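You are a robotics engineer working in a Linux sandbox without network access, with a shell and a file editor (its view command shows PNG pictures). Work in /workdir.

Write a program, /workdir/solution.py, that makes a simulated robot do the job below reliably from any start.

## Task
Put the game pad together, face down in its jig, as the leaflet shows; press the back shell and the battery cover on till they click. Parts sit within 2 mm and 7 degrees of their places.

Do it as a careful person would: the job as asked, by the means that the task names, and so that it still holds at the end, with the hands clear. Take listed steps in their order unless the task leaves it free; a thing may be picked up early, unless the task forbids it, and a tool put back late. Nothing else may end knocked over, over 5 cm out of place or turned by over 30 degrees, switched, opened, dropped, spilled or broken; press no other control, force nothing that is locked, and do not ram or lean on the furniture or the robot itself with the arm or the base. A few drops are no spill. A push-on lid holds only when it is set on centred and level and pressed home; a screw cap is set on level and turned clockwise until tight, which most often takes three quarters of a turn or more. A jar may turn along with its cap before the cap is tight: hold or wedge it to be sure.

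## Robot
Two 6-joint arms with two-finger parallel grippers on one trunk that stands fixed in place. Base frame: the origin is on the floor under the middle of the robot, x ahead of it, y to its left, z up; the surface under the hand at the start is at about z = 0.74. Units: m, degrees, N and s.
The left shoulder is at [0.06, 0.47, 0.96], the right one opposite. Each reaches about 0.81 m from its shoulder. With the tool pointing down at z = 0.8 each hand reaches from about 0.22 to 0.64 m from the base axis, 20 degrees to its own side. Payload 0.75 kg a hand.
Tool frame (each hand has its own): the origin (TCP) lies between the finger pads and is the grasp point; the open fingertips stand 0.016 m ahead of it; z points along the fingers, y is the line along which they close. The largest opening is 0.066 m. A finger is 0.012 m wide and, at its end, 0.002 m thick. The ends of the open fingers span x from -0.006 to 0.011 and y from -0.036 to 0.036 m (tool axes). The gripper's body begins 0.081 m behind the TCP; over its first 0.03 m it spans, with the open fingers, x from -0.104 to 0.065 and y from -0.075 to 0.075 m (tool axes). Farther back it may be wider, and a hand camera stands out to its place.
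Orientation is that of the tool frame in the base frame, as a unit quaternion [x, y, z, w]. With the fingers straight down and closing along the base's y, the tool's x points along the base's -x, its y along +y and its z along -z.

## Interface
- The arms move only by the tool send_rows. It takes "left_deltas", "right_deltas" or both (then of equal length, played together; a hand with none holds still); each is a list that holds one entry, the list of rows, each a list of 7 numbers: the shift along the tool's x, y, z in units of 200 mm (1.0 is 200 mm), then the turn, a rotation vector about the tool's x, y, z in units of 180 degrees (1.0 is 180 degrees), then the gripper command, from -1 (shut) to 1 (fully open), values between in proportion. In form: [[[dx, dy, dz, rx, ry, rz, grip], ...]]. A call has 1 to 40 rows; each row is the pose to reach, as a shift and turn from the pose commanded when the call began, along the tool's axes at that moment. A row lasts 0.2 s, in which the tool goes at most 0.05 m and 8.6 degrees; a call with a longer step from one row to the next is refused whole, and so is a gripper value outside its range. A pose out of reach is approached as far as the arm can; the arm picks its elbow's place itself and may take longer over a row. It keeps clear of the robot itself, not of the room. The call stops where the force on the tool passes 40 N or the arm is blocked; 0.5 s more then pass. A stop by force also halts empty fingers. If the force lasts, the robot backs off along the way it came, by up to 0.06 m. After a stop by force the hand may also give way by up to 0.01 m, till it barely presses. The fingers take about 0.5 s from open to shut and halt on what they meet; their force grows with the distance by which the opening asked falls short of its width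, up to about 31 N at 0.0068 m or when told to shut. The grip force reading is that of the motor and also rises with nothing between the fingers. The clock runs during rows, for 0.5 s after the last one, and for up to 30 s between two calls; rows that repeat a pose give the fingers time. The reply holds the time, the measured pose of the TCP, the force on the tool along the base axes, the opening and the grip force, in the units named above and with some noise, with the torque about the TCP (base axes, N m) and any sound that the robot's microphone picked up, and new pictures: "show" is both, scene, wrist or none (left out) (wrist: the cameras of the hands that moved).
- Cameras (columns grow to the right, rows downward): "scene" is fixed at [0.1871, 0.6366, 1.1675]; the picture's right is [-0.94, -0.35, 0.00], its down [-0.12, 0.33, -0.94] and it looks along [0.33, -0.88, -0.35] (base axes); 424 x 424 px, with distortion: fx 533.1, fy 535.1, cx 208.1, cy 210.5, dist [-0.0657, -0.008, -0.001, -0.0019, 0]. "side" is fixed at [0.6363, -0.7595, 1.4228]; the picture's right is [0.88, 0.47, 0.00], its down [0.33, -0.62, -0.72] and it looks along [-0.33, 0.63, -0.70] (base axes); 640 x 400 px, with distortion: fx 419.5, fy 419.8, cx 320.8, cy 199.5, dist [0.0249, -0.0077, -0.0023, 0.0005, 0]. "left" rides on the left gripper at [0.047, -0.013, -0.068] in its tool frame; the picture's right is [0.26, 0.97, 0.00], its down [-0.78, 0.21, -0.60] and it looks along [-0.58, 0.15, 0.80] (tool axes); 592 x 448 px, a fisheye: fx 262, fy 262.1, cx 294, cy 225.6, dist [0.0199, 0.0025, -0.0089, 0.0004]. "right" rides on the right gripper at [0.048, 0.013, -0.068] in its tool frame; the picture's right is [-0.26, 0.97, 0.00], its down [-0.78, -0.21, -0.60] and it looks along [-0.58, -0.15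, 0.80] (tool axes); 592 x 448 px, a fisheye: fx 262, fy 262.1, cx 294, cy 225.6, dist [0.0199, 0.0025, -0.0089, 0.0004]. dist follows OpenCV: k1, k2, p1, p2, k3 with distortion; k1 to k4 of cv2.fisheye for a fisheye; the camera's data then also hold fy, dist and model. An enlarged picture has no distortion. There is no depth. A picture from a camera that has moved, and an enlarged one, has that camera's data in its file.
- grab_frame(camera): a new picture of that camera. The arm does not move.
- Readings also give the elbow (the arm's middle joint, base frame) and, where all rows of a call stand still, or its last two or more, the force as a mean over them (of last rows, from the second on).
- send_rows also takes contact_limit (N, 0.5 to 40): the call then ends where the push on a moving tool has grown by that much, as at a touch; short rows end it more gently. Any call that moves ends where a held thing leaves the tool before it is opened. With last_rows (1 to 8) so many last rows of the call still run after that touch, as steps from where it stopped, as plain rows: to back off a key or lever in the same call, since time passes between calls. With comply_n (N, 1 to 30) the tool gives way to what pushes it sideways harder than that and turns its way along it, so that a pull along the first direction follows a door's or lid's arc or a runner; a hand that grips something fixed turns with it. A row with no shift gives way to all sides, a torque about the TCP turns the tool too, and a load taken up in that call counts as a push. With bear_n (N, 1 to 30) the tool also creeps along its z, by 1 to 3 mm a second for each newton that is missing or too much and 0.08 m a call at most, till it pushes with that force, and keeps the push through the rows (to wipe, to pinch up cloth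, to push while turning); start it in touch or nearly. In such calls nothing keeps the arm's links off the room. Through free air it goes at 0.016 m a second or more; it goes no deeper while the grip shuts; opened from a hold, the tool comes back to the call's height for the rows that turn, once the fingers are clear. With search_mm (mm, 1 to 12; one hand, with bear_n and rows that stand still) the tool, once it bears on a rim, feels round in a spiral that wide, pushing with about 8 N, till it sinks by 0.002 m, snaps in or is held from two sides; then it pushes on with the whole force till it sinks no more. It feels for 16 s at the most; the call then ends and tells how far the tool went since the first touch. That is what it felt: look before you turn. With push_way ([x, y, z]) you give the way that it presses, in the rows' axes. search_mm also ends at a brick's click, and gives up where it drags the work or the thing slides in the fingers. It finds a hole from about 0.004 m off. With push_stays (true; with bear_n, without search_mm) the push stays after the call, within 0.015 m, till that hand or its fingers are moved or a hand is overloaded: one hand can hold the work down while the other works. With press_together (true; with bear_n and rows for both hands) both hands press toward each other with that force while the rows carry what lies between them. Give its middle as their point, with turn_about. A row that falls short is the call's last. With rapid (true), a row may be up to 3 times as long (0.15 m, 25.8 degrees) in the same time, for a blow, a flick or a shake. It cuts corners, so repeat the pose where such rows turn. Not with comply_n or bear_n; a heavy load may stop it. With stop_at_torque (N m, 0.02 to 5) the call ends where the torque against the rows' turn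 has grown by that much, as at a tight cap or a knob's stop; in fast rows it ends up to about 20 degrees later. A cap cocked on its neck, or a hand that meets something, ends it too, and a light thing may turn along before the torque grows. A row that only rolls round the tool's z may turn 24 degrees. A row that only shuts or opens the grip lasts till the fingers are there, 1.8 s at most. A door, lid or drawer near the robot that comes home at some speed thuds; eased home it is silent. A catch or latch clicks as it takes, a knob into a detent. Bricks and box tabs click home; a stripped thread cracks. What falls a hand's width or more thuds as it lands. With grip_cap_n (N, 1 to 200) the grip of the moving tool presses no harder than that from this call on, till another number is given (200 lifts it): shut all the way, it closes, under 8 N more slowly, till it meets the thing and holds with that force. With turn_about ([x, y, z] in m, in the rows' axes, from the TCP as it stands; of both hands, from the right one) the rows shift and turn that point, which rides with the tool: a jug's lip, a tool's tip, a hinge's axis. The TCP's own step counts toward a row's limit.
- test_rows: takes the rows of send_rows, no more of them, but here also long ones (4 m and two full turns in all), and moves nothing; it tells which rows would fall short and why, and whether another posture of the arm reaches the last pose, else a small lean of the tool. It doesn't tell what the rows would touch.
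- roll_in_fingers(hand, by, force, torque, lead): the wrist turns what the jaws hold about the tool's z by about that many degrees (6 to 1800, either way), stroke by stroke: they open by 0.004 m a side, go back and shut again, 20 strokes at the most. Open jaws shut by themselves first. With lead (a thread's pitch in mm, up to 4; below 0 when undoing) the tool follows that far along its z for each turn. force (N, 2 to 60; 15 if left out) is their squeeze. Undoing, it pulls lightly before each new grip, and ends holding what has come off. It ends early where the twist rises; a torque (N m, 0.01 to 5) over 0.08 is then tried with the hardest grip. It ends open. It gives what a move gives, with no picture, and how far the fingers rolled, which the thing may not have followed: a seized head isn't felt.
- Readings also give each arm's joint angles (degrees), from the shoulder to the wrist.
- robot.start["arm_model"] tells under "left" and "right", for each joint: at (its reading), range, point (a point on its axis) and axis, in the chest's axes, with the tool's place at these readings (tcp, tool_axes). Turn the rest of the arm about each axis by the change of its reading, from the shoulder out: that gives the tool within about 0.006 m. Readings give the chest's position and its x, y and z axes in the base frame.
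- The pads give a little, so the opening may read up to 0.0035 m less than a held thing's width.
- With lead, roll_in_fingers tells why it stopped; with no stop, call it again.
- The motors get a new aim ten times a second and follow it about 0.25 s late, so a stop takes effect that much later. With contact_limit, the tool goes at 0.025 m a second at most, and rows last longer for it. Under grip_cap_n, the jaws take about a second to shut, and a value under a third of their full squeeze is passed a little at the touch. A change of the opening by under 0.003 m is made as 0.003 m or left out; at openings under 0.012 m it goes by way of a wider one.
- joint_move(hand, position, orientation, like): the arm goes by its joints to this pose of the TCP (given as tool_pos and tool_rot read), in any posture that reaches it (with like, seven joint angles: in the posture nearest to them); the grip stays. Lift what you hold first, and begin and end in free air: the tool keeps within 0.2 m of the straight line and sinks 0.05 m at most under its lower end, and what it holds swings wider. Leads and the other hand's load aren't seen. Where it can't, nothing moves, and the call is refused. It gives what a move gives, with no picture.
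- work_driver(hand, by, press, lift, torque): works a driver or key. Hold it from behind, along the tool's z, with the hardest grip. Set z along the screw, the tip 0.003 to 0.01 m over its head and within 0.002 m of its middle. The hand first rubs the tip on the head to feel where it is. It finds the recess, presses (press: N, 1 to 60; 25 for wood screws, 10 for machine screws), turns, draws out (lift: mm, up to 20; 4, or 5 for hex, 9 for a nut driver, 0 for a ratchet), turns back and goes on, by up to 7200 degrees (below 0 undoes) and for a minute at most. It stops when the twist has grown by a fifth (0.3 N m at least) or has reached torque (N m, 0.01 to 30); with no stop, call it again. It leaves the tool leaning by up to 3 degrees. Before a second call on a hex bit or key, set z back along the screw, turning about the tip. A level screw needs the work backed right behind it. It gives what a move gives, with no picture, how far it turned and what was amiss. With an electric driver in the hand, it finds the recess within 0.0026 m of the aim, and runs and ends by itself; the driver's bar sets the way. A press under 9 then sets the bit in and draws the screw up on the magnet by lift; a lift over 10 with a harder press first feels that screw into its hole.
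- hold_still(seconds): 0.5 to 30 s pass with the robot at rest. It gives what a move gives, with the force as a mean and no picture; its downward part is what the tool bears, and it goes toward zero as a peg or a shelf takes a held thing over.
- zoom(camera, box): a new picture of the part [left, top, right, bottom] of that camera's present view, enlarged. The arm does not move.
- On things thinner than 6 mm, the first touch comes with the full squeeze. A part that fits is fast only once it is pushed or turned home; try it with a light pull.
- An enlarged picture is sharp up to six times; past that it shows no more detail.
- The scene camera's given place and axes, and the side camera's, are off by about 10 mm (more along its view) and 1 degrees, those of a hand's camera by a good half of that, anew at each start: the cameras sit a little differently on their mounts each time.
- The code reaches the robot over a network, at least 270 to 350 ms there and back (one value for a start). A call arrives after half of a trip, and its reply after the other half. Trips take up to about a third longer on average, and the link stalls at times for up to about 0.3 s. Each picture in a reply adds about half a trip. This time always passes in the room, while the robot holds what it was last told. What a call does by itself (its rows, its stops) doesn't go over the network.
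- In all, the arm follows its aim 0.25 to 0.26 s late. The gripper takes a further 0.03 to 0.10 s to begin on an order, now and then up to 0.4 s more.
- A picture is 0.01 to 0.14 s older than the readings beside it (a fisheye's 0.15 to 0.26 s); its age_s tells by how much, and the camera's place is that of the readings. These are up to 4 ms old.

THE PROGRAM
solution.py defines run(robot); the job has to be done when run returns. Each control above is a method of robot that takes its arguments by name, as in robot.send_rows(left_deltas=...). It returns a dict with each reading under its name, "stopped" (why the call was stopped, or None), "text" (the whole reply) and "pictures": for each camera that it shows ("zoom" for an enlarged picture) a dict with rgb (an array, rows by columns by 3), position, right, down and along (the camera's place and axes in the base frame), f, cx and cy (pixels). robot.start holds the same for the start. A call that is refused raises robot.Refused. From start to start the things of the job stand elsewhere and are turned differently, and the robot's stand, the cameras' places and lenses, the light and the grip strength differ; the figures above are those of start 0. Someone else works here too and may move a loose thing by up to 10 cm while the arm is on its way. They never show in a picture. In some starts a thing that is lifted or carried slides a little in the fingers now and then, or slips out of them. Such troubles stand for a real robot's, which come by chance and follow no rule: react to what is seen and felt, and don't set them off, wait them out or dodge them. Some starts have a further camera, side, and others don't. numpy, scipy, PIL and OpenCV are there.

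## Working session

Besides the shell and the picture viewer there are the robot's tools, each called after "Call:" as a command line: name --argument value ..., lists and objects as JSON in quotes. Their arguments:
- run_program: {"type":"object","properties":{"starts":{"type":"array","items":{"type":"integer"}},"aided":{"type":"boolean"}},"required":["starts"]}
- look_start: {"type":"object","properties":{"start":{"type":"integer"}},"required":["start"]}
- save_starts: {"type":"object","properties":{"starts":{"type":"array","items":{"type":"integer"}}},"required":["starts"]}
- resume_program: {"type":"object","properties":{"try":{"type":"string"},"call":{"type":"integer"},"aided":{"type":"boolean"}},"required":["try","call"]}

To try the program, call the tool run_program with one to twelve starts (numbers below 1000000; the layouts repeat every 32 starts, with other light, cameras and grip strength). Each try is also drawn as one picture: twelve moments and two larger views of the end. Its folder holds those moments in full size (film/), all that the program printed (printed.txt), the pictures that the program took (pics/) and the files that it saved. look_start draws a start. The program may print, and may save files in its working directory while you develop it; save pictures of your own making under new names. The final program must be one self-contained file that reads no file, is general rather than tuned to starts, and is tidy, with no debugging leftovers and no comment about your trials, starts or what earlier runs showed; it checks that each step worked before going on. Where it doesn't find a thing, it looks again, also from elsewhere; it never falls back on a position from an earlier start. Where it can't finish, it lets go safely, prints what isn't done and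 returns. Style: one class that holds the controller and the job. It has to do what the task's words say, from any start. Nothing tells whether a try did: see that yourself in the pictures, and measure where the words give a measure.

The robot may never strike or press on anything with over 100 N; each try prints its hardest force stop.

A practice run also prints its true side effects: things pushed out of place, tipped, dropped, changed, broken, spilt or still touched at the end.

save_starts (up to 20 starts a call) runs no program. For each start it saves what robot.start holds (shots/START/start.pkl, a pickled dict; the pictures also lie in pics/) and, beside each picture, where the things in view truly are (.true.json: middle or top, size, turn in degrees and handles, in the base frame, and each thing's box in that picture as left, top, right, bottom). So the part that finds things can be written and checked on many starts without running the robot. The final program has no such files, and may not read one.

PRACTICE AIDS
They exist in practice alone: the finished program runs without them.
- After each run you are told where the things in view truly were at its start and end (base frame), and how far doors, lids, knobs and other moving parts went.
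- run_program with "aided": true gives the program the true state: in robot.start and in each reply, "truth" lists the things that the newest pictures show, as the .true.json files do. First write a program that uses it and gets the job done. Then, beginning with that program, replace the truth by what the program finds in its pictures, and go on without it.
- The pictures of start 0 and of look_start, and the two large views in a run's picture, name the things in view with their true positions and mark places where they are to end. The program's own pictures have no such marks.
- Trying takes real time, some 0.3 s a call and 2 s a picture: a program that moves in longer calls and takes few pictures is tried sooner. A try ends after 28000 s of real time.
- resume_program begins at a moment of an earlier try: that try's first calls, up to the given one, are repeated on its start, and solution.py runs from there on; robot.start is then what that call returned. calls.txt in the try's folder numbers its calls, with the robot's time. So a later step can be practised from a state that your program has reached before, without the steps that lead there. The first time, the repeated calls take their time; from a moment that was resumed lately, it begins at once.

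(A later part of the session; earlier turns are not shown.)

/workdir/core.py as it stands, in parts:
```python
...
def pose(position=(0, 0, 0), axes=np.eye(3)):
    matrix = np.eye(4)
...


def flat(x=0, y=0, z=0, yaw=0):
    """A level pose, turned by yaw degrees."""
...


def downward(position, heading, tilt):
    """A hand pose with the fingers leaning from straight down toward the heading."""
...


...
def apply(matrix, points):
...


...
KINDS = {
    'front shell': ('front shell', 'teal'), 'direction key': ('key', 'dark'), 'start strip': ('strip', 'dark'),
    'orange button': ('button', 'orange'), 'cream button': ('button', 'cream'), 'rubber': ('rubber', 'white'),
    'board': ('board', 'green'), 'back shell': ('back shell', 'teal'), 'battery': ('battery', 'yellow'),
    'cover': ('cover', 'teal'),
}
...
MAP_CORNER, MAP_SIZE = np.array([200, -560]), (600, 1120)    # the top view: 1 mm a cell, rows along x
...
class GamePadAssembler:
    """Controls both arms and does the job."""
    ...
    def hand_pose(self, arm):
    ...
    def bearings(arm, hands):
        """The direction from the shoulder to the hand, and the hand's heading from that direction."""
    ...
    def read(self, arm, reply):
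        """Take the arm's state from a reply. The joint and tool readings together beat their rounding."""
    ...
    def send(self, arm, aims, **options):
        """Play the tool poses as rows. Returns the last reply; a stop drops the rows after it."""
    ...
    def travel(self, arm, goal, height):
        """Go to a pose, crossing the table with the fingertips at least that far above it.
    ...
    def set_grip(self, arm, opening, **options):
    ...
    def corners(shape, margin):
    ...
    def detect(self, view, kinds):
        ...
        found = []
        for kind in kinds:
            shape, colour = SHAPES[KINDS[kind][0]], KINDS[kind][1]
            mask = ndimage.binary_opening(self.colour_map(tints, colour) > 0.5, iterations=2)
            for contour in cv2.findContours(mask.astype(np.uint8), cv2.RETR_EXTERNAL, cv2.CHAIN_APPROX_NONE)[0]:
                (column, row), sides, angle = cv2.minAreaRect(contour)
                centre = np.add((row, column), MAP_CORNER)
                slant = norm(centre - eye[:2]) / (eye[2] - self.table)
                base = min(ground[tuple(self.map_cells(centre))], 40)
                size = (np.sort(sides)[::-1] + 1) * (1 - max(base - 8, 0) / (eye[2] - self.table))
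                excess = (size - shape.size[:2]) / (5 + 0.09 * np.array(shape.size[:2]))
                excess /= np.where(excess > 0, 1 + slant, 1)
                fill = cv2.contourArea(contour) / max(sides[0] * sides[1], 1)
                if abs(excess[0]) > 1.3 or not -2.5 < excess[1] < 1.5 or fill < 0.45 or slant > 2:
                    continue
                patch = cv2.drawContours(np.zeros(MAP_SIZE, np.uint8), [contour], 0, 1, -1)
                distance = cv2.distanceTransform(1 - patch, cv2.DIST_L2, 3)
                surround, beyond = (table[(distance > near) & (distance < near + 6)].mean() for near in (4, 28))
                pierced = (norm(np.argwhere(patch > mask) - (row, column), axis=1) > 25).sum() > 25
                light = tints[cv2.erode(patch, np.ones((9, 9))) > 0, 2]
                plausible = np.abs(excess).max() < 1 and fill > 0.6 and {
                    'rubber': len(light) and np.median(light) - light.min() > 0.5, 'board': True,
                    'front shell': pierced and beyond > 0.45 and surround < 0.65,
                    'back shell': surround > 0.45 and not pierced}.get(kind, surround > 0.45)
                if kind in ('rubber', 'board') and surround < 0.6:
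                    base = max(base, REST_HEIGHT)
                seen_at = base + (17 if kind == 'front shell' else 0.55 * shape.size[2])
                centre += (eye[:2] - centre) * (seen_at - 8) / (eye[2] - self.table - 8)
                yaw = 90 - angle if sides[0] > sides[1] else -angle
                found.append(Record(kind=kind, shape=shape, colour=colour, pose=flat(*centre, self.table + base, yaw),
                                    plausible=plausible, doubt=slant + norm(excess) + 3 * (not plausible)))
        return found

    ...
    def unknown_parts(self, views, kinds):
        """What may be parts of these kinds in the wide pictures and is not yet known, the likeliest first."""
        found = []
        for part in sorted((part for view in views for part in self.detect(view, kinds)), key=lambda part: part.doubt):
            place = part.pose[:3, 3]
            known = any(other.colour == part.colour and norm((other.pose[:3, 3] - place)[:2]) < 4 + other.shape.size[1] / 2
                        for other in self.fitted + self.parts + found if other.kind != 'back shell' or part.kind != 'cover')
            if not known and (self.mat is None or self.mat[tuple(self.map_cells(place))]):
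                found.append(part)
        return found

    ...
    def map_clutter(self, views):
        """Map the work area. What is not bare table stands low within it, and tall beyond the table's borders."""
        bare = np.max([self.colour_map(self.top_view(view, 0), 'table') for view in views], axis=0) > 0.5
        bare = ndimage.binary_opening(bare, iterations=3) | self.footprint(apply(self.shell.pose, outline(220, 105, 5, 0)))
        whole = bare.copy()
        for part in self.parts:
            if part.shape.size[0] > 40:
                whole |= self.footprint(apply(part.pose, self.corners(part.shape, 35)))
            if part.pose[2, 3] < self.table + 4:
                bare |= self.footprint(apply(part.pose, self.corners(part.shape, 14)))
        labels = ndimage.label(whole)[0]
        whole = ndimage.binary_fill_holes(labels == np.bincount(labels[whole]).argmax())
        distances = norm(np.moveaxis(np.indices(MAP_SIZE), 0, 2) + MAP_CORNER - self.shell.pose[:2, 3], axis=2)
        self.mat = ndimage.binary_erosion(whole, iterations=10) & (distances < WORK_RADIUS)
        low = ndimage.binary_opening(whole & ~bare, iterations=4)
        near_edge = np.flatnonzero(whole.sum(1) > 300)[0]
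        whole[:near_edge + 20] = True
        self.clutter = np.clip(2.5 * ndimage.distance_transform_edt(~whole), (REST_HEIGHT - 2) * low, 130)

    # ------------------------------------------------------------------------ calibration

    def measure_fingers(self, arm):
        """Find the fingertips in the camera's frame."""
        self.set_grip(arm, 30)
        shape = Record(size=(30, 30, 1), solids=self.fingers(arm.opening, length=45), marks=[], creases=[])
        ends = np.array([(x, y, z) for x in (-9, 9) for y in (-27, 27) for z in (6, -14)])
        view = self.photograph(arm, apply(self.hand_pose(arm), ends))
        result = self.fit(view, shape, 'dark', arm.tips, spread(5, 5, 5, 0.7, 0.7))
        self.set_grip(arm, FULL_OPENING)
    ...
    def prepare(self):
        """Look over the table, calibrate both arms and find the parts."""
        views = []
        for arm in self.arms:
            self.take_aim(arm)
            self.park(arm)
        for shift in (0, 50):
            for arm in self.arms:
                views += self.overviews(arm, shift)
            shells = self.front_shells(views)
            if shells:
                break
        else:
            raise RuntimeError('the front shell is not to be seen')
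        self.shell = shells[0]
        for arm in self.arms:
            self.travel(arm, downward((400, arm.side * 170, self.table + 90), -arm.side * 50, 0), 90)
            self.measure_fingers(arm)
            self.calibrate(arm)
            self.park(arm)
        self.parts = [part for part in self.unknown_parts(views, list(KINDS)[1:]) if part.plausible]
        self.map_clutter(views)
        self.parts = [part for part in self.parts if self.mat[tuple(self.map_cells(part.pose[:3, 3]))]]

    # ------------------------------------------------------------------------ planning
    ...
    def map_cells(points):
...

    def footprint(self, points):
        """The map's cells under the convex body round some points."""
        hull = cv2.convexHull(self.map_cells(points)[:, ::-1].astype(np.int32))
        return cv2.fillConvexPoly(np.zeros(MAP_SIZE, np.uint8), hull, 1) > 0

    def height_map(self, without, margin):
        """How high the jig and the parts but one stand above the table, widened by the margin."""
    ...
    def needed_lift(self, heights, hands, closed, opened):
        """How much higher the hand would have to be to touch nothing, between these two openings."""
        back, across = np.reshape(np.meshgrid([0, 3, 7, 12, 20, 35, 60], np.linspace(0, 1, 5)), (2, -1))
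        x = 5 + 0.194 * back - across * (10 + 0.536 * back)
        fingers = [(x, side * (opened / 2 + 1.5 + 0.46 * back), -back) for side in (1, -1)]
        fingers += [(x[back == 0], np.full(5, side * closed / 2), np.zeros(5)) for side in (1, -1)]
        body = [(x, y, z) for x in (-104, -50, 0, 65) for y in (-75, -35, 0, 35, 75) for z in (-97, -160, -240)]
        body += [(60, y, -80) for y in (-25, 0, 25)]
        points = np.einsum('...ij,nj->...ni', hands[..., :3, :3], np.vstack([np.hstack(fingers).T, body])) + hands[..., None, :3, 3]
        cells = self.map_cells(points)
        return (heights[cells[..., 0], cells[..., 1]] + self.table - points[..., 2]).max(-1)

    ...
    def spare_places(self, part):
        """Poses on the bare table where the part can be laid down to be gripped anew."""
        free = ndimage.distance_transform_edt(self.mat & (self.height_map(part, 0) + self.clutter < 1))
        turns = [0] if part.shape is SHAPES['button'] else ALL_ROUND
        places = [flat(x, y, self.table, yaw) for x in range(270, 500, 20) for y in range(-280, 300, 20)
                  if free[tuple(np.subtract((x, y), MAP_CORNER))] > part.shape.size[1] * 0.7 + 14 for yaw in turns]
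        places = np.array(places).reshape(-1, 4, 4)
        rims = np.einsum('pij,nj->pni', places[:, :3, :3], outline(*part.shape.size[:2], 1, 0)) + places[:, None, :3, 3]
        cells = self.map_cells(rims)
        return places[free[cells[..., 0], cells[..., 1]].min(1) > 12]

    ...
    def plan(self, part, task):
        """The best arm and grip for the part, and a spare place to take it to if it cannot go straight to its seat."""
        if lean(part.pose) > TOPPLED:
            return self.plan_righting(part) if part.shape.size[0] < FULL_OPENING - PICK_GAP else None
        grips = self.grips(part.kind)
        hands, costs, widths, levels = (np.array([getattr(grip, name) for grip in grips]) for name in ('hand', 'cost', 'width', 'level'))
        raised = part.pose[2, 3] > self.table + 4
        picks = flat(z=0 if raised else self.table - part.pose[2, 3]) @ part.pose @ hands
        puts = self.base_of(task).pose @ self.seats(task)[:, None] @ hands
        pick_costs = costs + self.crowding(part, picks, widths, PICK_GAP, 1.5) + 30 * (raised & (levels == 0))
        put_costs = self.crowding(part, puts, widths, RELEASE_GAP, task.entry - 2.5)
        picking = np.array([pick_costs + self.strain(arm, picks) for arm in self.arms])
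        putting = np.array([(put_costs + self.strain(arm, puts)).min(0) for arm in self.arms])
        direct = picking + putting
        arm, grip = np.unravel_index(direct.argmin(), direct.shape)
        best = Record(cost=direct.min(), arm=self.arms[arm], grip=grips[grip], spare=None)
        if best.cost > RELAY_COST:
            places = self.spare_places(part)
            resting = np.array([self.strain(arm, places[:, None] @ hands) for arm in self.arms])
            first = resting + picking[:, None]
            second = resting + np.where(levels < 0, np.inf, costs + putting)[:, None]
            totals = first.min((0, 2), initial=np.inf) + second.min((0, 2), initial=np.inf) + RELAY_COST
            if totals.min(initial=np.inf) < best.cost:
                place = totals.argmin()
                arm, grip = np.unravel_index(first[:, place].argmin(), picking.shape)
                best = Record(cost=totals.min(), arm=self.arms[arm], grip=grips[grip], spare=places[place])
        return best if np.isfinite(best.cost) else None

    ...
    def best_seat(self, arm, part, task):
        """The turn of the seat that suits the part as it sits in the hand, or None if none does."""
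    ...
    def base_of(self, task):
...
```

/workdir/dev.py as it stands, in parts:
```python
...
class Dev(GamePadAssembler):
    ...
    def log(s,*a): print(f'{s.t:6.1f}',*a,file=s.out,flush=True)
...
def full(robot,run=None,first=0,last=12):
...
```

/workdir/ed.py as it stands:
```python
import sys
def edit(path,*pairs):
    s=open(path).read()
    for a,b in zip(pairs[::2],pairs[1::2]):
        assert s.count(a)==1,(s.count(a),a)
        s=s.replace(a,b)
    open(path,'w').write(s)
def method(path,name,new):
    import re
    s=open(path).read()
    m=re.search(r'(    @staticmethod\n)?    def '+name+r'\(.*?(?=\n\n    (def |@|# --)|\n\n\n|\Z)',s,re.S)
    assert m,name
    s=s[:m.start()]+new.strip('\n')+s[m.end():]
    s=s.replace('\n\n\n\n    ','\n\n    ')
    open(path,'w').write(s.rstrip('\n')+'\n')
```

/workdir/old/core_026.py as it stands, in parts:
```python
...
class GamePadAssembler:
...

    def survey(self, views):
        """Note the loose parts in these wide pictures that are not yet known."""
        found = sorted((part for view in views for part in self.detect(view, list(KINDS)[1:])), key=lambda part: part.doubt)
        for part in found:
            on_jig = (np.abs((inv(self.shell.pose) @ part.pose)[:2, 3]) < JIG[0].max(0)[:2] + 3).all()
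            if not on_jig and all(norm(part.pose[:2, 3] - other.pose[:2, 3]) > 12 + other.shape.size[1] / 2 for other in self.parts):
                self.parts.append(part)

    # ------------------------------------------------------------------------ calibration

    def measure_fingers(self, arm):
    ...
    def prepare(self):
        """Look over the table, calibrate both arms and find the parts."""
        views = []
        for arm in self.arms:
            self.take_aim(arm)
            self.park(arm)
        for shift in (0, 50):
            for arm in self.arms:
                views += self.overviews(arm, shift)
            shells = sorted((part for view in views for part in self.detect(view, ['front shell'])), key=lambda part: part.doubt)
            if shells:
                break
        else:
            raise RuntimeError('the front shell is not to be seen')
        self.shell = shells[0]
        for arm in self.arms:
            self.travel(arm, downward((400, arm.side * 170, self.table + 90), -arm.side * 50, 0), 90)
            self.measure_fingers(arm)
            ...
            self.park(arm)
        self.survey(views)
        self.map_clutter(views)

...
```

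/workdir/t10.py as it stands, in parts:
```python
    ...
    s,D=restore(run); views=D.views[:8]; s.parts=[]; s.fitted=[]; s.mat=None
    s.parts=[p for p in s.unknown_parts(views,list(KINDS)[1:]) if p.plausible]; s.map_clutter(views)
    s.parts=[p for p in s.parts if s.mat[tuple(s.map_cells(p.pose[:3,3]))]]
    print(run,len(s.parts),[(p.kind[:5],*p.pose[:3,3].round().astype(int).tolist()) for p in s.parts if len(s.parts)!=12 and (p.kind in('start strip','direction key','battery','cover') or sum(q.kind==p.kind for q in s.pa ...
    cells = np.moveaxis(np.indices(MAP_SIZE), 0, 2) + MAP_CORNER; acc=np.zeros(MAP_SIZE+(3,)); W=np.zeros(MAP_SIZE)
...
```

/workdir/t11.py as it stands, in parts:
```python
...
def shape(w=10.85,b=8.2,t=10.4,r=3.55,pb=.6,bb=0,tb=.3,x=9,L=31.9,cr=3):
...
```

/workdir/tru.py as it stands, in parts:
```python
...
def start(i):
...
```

View /workdir/pics/m1.png

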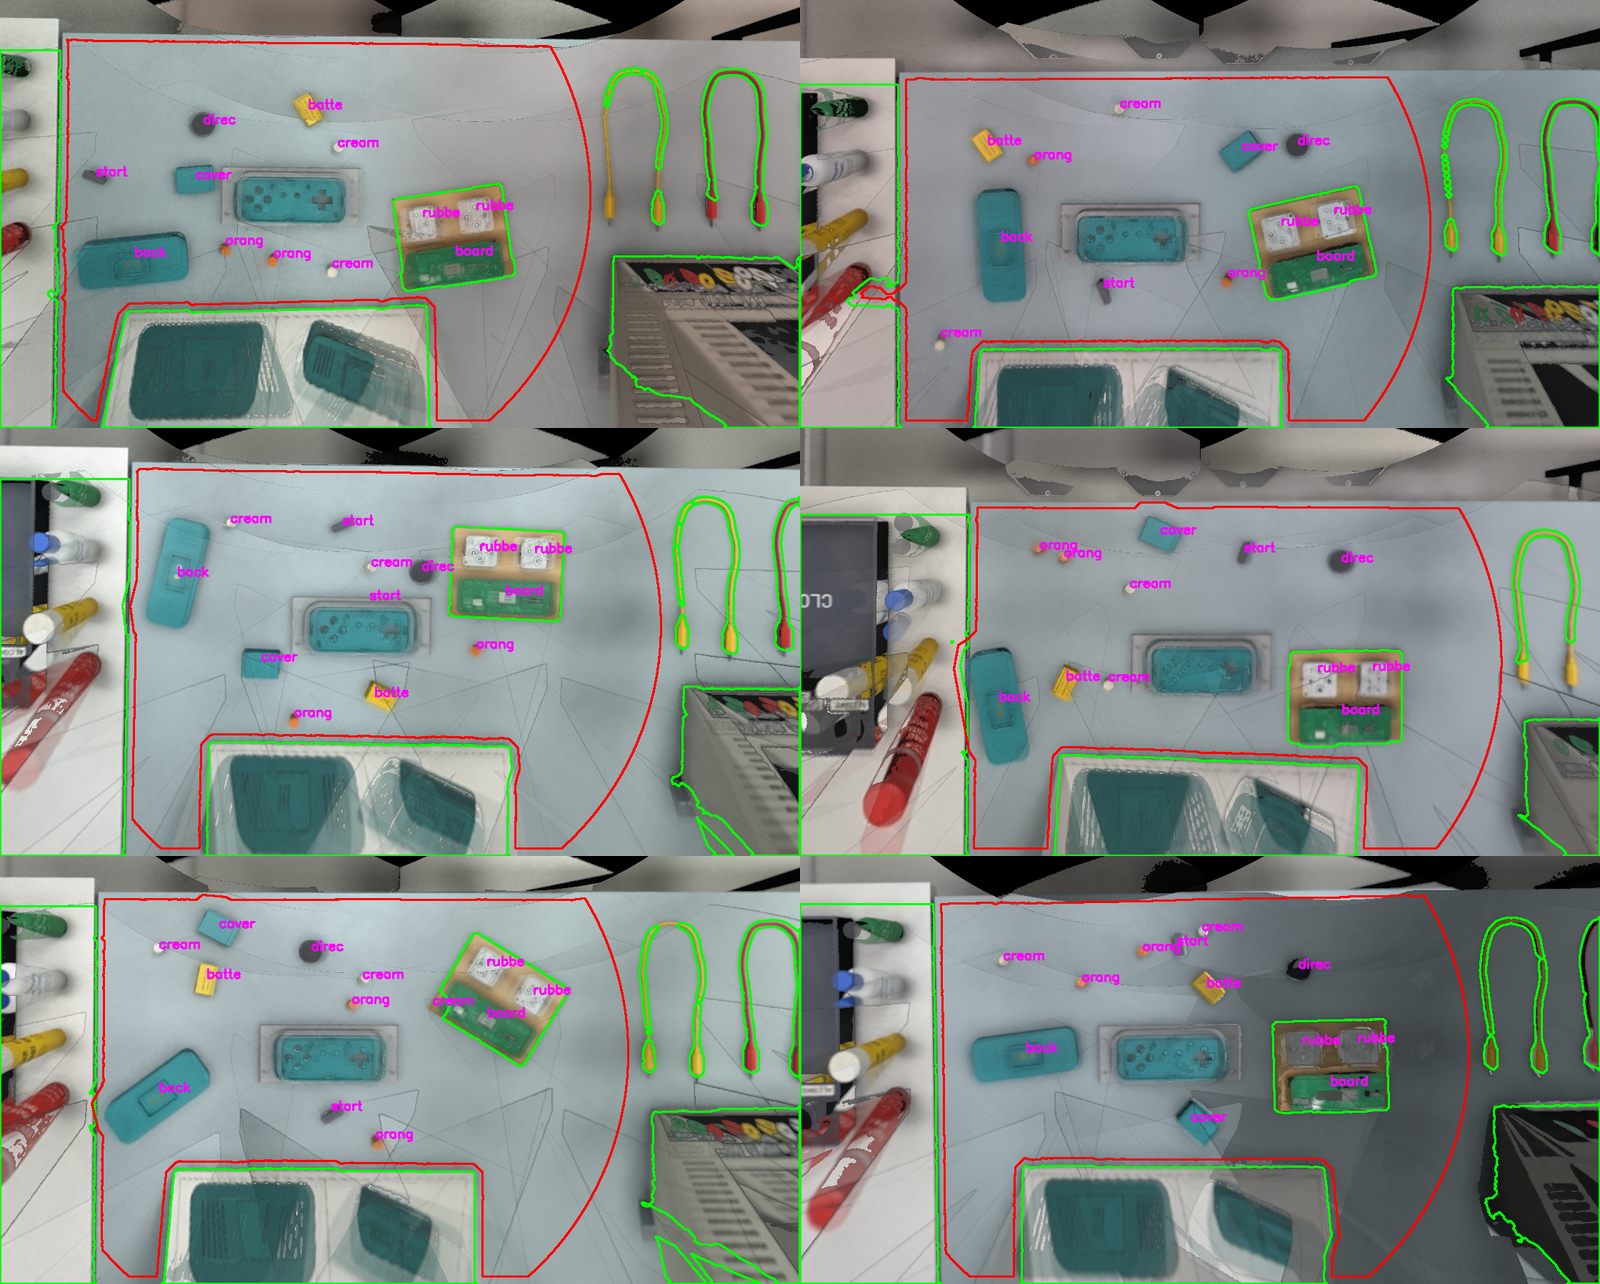

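```bash
cd /workdir && python3 - <<'E'
from ed import *
P='core.py'
edit(P,'''            if part.shape.size[0] > 40:
                whole |= self.footprint(apply(part.pose, self.corners(part.shape, 35)))
            if part.pose[2, 3] < self.table + 4:
                bare |= self.footprint(apply(part.pose, self.corners(part.shape, 14)))
''','''            raised = part.pose[2, 3] > self.table + 4
            patch = self.footprint(apply(part.pose, self.corners(part.shape, 35 if raised else 14)))
            whole |= patch & (part.shape.size[0] > 40)
            bare |= patch & (not raised)
''',
"if kind in ('rubber', 'board') and surround < 0.6:","if kind in ('rubber', 'board') and surround < 0.75:",
'''        self.parts = [part for part in self.unknown_parts(views, list(KINDS)[1:]) if part.plausible]
        self.map_clutter(views)
        self.parts = [part for part in self.parts if self.mat[tuple(self.map_cells(part.pose[:3, 3]))]]
''','''        self.survey(views)
''',
'''    # ------------------------------------------------------------------------ calibration
''','''    def survey(self, views):
        """Note the loose parts and the clutter round the jig."""
        off_jig = self.height_map(None, 3) == 0
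        self.parts = [part for part in self.unknown_parts(views, list(KINDS)[1:])
                      if part.plausible and self.map_value(off_jig, part.pose[:3, 3])]
        self.map_clutter(views)
        self.parts = [part for part in self.parts if self.map_value(self.mat, part.pose[:3, 3])]

    # ------------------------------------------------------------------------ calibration
''',
"ground[tuple(self.map_cells(centre))]","self.map_value(ground, centre)",
"self.mat[tuple(self.map_cells(place))]","self.map_value(self.mat, place)",
'''    def footprint(''','''    def map_value(self, layer, points):
        cells = self.map_cells(points)
        return layer[cells[..., 0], cells[..., 1]]

    def footprint(''',
'''        cells = self.map_cells(points)
        return (heights[cells[..., 0], cells[..., 1]] + self.table - points[..., 2]).max(-1)''','''        return (self.map_value(heights, points) + self.table - points[..., 2]).max(-1)''',
'''        cells = self.map_cells(rims)
        return places[free[cells[..., 0], cells[..., 1]].min(1) > 12]''','''        return places[self.map_value(free, rims).min(1) > 12]''',
"free[tuple(np.subtract((x, y), MAP_CORNER))]","self.map_value(free, np.array([x, y]))")
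s=open('t10.py').read()
a=s.index("    s.parts=[p for p in s.unknown"); b=s.index("    print(run")
open('t10.py','w').write(s[:a]+"    s.survey(views)\n"+s[b:])
E
python3 t10.py 026_start{15,3,7,13,12,4,2,5,6,9,10,11} 025_start{0,1,8,14} 2>&1 | cut -c1-200
cat >> dev.py <<'E'

def sabotage(plan):
    """plan: {step index: (share of the way, tilt change, height)}; drops the part once on its way to the seat."""
    done=set()
    def insert(s,arm,part,task):
        i=len(s.fitted)
        if i in plan and i not in done:
            done.add(i); where,tilt,height=plan[i]
            h=s.hand_pose(arm); seat=s.best_seat(arm,part,task)
            g=s.base_of(task).pose@seat@inv(arm.held)
            if where is not None: h=g.copy(); h[:2,3]=apply(s.shell.pose,np.array([*where,0.]))[:2]
            h[2,3]=s.table+height
            if tilt is not None:
                az,turn=s.bearings(arm,h); h=downward(h[:3,3],np.degrees(az+turn),tilt)
            s.travel(arm,h,45); arm.grip=min(66,arm.width+12); s.send(arm,[arm.aim]*4); s.set_grip(arm,0); s.log('TEXT dropped',part.kind)
            part.pose=s.hand_pose(arm)@arm.held; part.pose=flat(*part.pose[:3,3],np.degrees(np.arctan2(*part.pose[1::-1,0])))
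            return None
        r=GamePadAssembler.insert(s,arm,part,task); s.log('INSERT',r is not None); return r
    Dev.insert=insert
E
cat > solution.py <<'E'
import sys
sys.path.insert(0,'/workdir')
from dev import *
def run(robot):
    k=int(abs(robot.start['left_tool_pos'][1])*10000+abs(robot.start['right_tool_pos'][0])*10000)%2
    print('variant',k)
    sabotage([{0:(None,-25,45),1:(None,-25,45),2:(None,-25,45),3:((5,8),None,45),4:((-10,12),-20,45),6:((-10,5),None,45),8:((15,12),None,45),9:((20,15),None,45),10:((35,5),None,55),11:((-30,5),None,60)},
              {0:((10,5),None,45),1:((20,5),-20,45),2:((0,36),None,45),4:(None,-30,60),5:((45,0),None,45),7:((25,-25),None,45),8:((-10,-35),None,45),9:((0,-45),None,45),10:((0,-30),None,55),11:((5,-22),None,60)}][k])
    full(robot)
E
```

```text
026_start15 12 [] 3
026_start3 12 [] 3
026_start7 12 [] 3
026_start13 12 [] 3
026_start12 13 [('cream', 330, -337, 741), ('cream', 372, -52, 741), ('direc', 333, -125, 741), ('cover', 300, -254, 741), ('batte', 372, -271, 741), ('start', 557, -96, 741), ('cream', 409, 46, 741)]
026_start4 12 [] 3
026_start2 12 [] 3
026_start5 13 [('direc', 363, -156, 740), ('batte', 353, -1, 740), ('cover', 480, -277, 740), ('start', 599, -126, 740), ('batte', 371, 5, 740)] 3
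026_start6 11 [('direc', 342, 37, 740), ('start', 446, 142, 740), ('cover', 405, 237, 740), ('batte', 573, 47, 740)] 2
026_start9 12 [] 3
026_start10 12 [] 3
026_start11 12 [] 3
025_start0 12 [] 3
025_start1 12 [] 3
025_start8 12 [] 3
025_start14 12 [] 3
```

```bash
cd /workdir && wc -l core.py dev.py solution.py && cat solution.py && cat dev.py
```

```text
 1367 core.py
  141 dev.py
    9 solution.py
 1517 total
import sys
sys.path.insert(0,'/workdir')
from dev import *
def run(robot):
    k=int(abs(robot.start['left_tool_pos'][1])*10000+abs(robot.start['right_tool_pos'][0])*10000)%2
    print('variant',k)
    sabotage([{0:(None,-25,45),1:(None,-25,45),2:(None,-25,45),3:((5,8),None,45),4:((-10,12),-20,45),6:((-10,5),None,45),8:((15,12),None,45),9:((20,15),None,45),10:((35,5),None,55),11:((-30,5),None,60)},
              {0:((10,5),None,45),1:((20,5),-20,45),2:((0,36),None,45),4:(None,-30,60),5:((45,0),None,45),7:((25,-25),None,45),8:((-10,-35),None,45),9:((0,-45),None,45),10:((0,-30),None,55),11:((5,-22),None,60)}][k])
    full(robot)
import sys,pickle,time,os
sys.path.insert(0,'/workdir')
from core import *
import core
np.set_printoptions(linewidth=200,suppress=True,precision=2)
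def overlay(s,view,shape,placed,obstacles,txt=''):
    im=(255*(view.rgb/255.)**.75).astype(np.uint8).copy()
    P,uv,n,ty=s.visible_edges(view,shape,placed,obstacles)
    for u in uv: cv2.circle(im,tuple((u*16).astype(int).tolist()),12,(255,0,0),-1,cv2.LINE_AA,4)
    cv2.putText(im,txt,(4,585),0,.55,(255,0,255),2)
    return im
class Dev(GamePadAssembler):
    def __init__(s,robot):
        s.out=open('log.txt','w'); s.nfit=0; s.fits=[]; s.t=0; os.makedirs('f',exist_ok=True); s.views=[]; s.npic=0
        super().__init__(robot)
    def log(s,*a): print(f'{s.t:6.1f}',*a,file=s.out,flush=True)
    def read(s,arm,reply): s.t=reply['time_s']; s.reply=reply; super().read(arm,reply)
    def photograph(s,arm,points=None):
        v=super().photograph(arm,points); v.n=s.npic; s.npic+=1
        s.views.append(Record(arm=arm.name,q=v.q,opening=v.opening,lens=v.lens,n=v.n)); return v
    def send(s,arm,aims,**o):
        r=super().send(arm,aims,**o)
        if r['stopped']: s.log('STOP',r['stopped'])
        if 'bear_n' in o: s.log('BEAR',o['bear_n'],r[arm.name+'_ft_force'],r.get(arm.name+'_mean force'),s.hand_pose(arm)[:3,3],'aim',arm.aim[:3,3]-s.forward(arm,arm.q)[0][:3,3])
        snd=[l for l in r['text'].split('\n') if not l.startswith(('left','right','chest','time_s','stops so far')) and l.strip()]
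        if snd: s.log('TEXT',snd)
        return r
    def move(s,arm,*w,**k):
        r=super().move(arm,*w,**k); h=s.hand_pose(arm); d=difference(w[-1],h)
        s.log('  mv',arm.name[0],w[-1][:3,3].round(0),'err',h[:3,3]-w[-1][:3,3],np.degrees(d[3:]),'F',r[arm.name+'_ft_force'],'rch',int(s.reach(arm,h)))
        return r
    def fit(s,view,shape,colour,guess,cov,obstacles=(),turns=(0,)):
        r=super().fit(view,shape,colour,guess,cov,obstacles,turns); d=difference(guess,r.pose)
        name=([k for k,v in SHAPES.items() if v is shape]+['fingers'])[0]
        s.log(f'fit{s.nfit} v{view.n}',name,f'm{r.match:.2f} t{r.tone:.2f}','d',d[:3],np.degrees(d[3:]))
        cv2.imwrite(f'f/{s.nfit:03d}.jpg',overlay(s,view,shape,r.pose,obstacles,f'{s.nfit} {name} m{r.match:.2f} t{r.tone:.2f}')[...,::-1])
        s.fits.append(Record(n=view.n,name=name,colour=colour,guess=guess,cov=cov,obstacles=obstacles,turns=turns,r=r,camera=s.camera_pose(view.arm,view.q))); s.nfit+=1
        return r
    def solve_calibration(s):
        super().solve_calibration()
        res=np.array([difference(s.shell.pose,s.camera_pose(a,q)@x) for a,q,x in s.sightings]); res[:,3:]*=57.3
        s.log('cal',s.shell.pose[:3,3],'rms',np.sqrt((res**2).mean(0)))
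    def dump(s):
        st={k:v for k,v in s.robot.start.items()}
        pickle.dump(dict(start=st,arms=s.arms,views=s.views,fits=s.fits,shell=s.shell,parts=s.parts,table=s.table,clutter=s.clutter,mat=s.mat,extra=getattr(s,'extra',None)),open('dump.pkl','wb'))
def restore(run):
    import glob
    D=pickle.load(open(glob.glob(f'/workdir/runs/{run}*/dump.pkl')[0],'rb'))
    s=GamePadAssembler(Record(start=D['start'])); s.arms=D['arms']; s.shell=D['shell']; s.parts=D['parts']; s.table=D['table']; s.clutter=D['clutter']; s.mat=D.get('mat')
    for v in D['views']: v.arm=s.arms[v.arm=='right']; v.rgb=v.lens['rgb'].astype(np.float32)
    return s,Record(**D)
def fmt(p):
    return f'[{p[0,3]:.1f} {p[1,3]:.1f} {p[2,3]:.1f} y{np.degrees(np.arctan2(p[1,0],p[0,0])):.1f} t{np.degrees(np.arccos(min(1,p[2,2]))):.1f}]'
def _plan(s,part,task):
    t=time.time(); p=GamePadAssembler.plan(s,part,task)
    if p is None: s.log('PLAN none',part.kind,fmt(part.pose)); return p
    h=p.grip.hand
    s.log('PLAN',part.kind,fmt(part.pose),p.arm.name,f'c{p.cost:.1f} w{p.grip.width} l{p.grip.level} tilt{180-lean(h):.0f} off',h[:2,3].round(0),'spare '+fmt(p.spare) if p.spare is not None else ''); return p
Dev.plan=_plan
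def _wrap(name,show):
    def f(s,*a,**k):
        r=getattr(GamePadAssembler,name)(s,*a,**k); s.log(name.upper(),*show(s,r,*a)); return r
    setattr(Dev,name,f)
DEG=np.array([1,1,1,57.3,57.3,57.3])
def _held(s,arm,part,margin=5):
    h0=arm.held; r=GamePadAssembler.sight_held(s,arm,part,margin)
    s.log('HELD',r is not None,round(arm.opening,1),'chg',difference(np.eye(4),arm.held@inv(h0))*DEG,fmt(inv(s.shell.pose)@part.pose)); return r
Dev.sight_held=_held
def _creep(s,arm,goal,point,joints,touching=False,stir=0):
    r=GamePadAssembler.creep(s,arm,goal,point,joints,touching,stir); h=s.hand_pose(arm)
    s.log('PROBE' if touching else '  cr',len(joints),apply(h@inv(goal),point)-point,np.degrees(difference(goal,h)[3:]),f'stir{stir}' if stir else ''); return r
Dev.creep=_creep
_wrap('seating',lambda s,r,*a:(False,) if r is None else (True,difference(np.eye(4),r)*DEG))
_wrap('set_grip',lambda s,r,arm,o:(o,'->',arm.opening,s.reply[arm.name+'_grip_force']))
_wrap('insert',lambda s,r,*a:(r is not None,))
_wrap('best_seat',lambda s,r,*a:(None if r is None else fmt(r),))
_wrap('pick_up',lambda s,r,*a:(r,))
_wrap('examine',lambda s,r,p,t:(r,fmt(p.pose)))
_wrap('search_pose',lambda s,r,*a:(r.good,fmt(r.pose),round(r.match,2),round(r.support)))
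_wrap('unknown_parts',lambda s,r,*a:[p.kind[:8]+str(p.pose[:3,3].round().astype(int))+f'{p.doubt:.1f}' for p in r if p.doubt<3 or len(a[1])==1])
_wrap('lay_down',lambda s,r,*a:())
_wrap('press',lambda s,r,*a:(r.name,a[1]))
class Counter:
    def __init__(s,robot,n=0): s.r=robot; s.n=n; s.start=robot.start; s.Refused=robot.Refused
    def __getattr__(s,k):
        f=getattr(s.r,k)
        def g(**a): s.n+=1; return f(**a)
        return g
STATE=['arms','table','shell','parts','fitted','sightings','clutter','mat','busy']
def checkpoint(s,i):
    pickle.dump(dict(start=s.robot.start,n=s.robot.n,state={k:getattr(s,k) for k in STATE}),open(f'ck{i}.pkl','wb'))
    s.log('=====',i,STEPS[i].kind if i<len(STEPS) else 'end','call',s.robot.n)
def resumed(robot,run,i):
    import glob
    D=pickle.load(open(glob.glob(f'/workdir/runs/{run}*/ck{i}.pkl')[0],'rb'))
    r=Counter(robot,D['n']); r.start=D['start']; s=Dev(r); s.__dict__.update(D['state']); s.t=robot.start['time_s']
    for p in [s.shell,*s.parts,*s.fitted]: p.shape=SHAPES[KINDS[p.kind][0]]
    return s
def full(robot,run=None,first=0,last=12):
    s=resumed(robot,run,first) if run else Dev(Counter(robot))
    try:
        if not run:
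            s.prepare()
            if LEAF: leaflet(s)
        for i in range(first,last):
            checkpoint(s,i); s.install(STEPS[i])
        checkpoint(s,last)
        for a in s.arms: s.park(a)
        print('done',s.t)
    except RuntimeError as e: print('FAILED',e,s.t)
    finally: s.dump()

LEAF=False
def leaflet(s):
    arm=s.arms[1]; c=s.shell.pose[:3,3]
    s.travel(arm,downward(c+(30,-20,190),0,45),130)
    P=c+np.array([(x,y,z) for y in (-220,180) for x,z in ((185,0),(300,230))])
    v=s.photograph(arm,P); cv2.imwrite('leaf.jpg',v.lens['rgb'][...,::-1])
    P=c+np.array([(x,y,z) for y in (-220,-20) for x,z in ((185,0),(250,130))])
    v=s.photograph(arm,P); cv2.imwrite('leaf2.jpg',v.lens['rgb'][...,::-1])
    P=c+np.array([(x,y,z) for y in (-20,180) for x,z in ((185,0),(250,130))])
    v=s.photograph(arm,P); cv2.imwrite('leaf3.jpg',v.lens['rgb'][...,::-1])

def sabotage(plan):
    """plan: {step index: (share of the way, tilt change, height)}; drops the part once on its way to the seat."""
    done=set()
    def insert(s,arm,part,task):
        i=len(s.fitted)
        if i in plan and i not in done:
            done.add(i); where,tilt,height=plan[i]
            h=s.hand_pose(arm); seat=s.best_seat(arm,part,task)
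            g=s.base_of(task).pose@seat@inv(arm.held)
            if where is not None: h=g.copy(); h[:2,3]=apply(s.shell.pose,np.array([*where,0.]))[:2]
            h[2,3]=s.table+height
            if tilt is not None:
                az,turn=s.bearings(arm,h); h=downward(h[:3,3],np.degrees(az+turn),tilt)
            s.travel(arm,h,45); arm.grip=min(66,arm.width+12); s.send(arm,[arm.aim]*4); s.set_grip(arm,0); s.log('TEXT dropped',part.kind)
            part.pose=s.hand_pose(arm)@arm.held; part.pose=flat(*part.pose[:3,3],np.degrees(np.arctan2(*part.pose[1::-1,0])))
            return None
        r=GamePadAssembler.insert(s,arm,part,task); s.log('INSERT',r is not None); return r
    Dev.insert=insert
```

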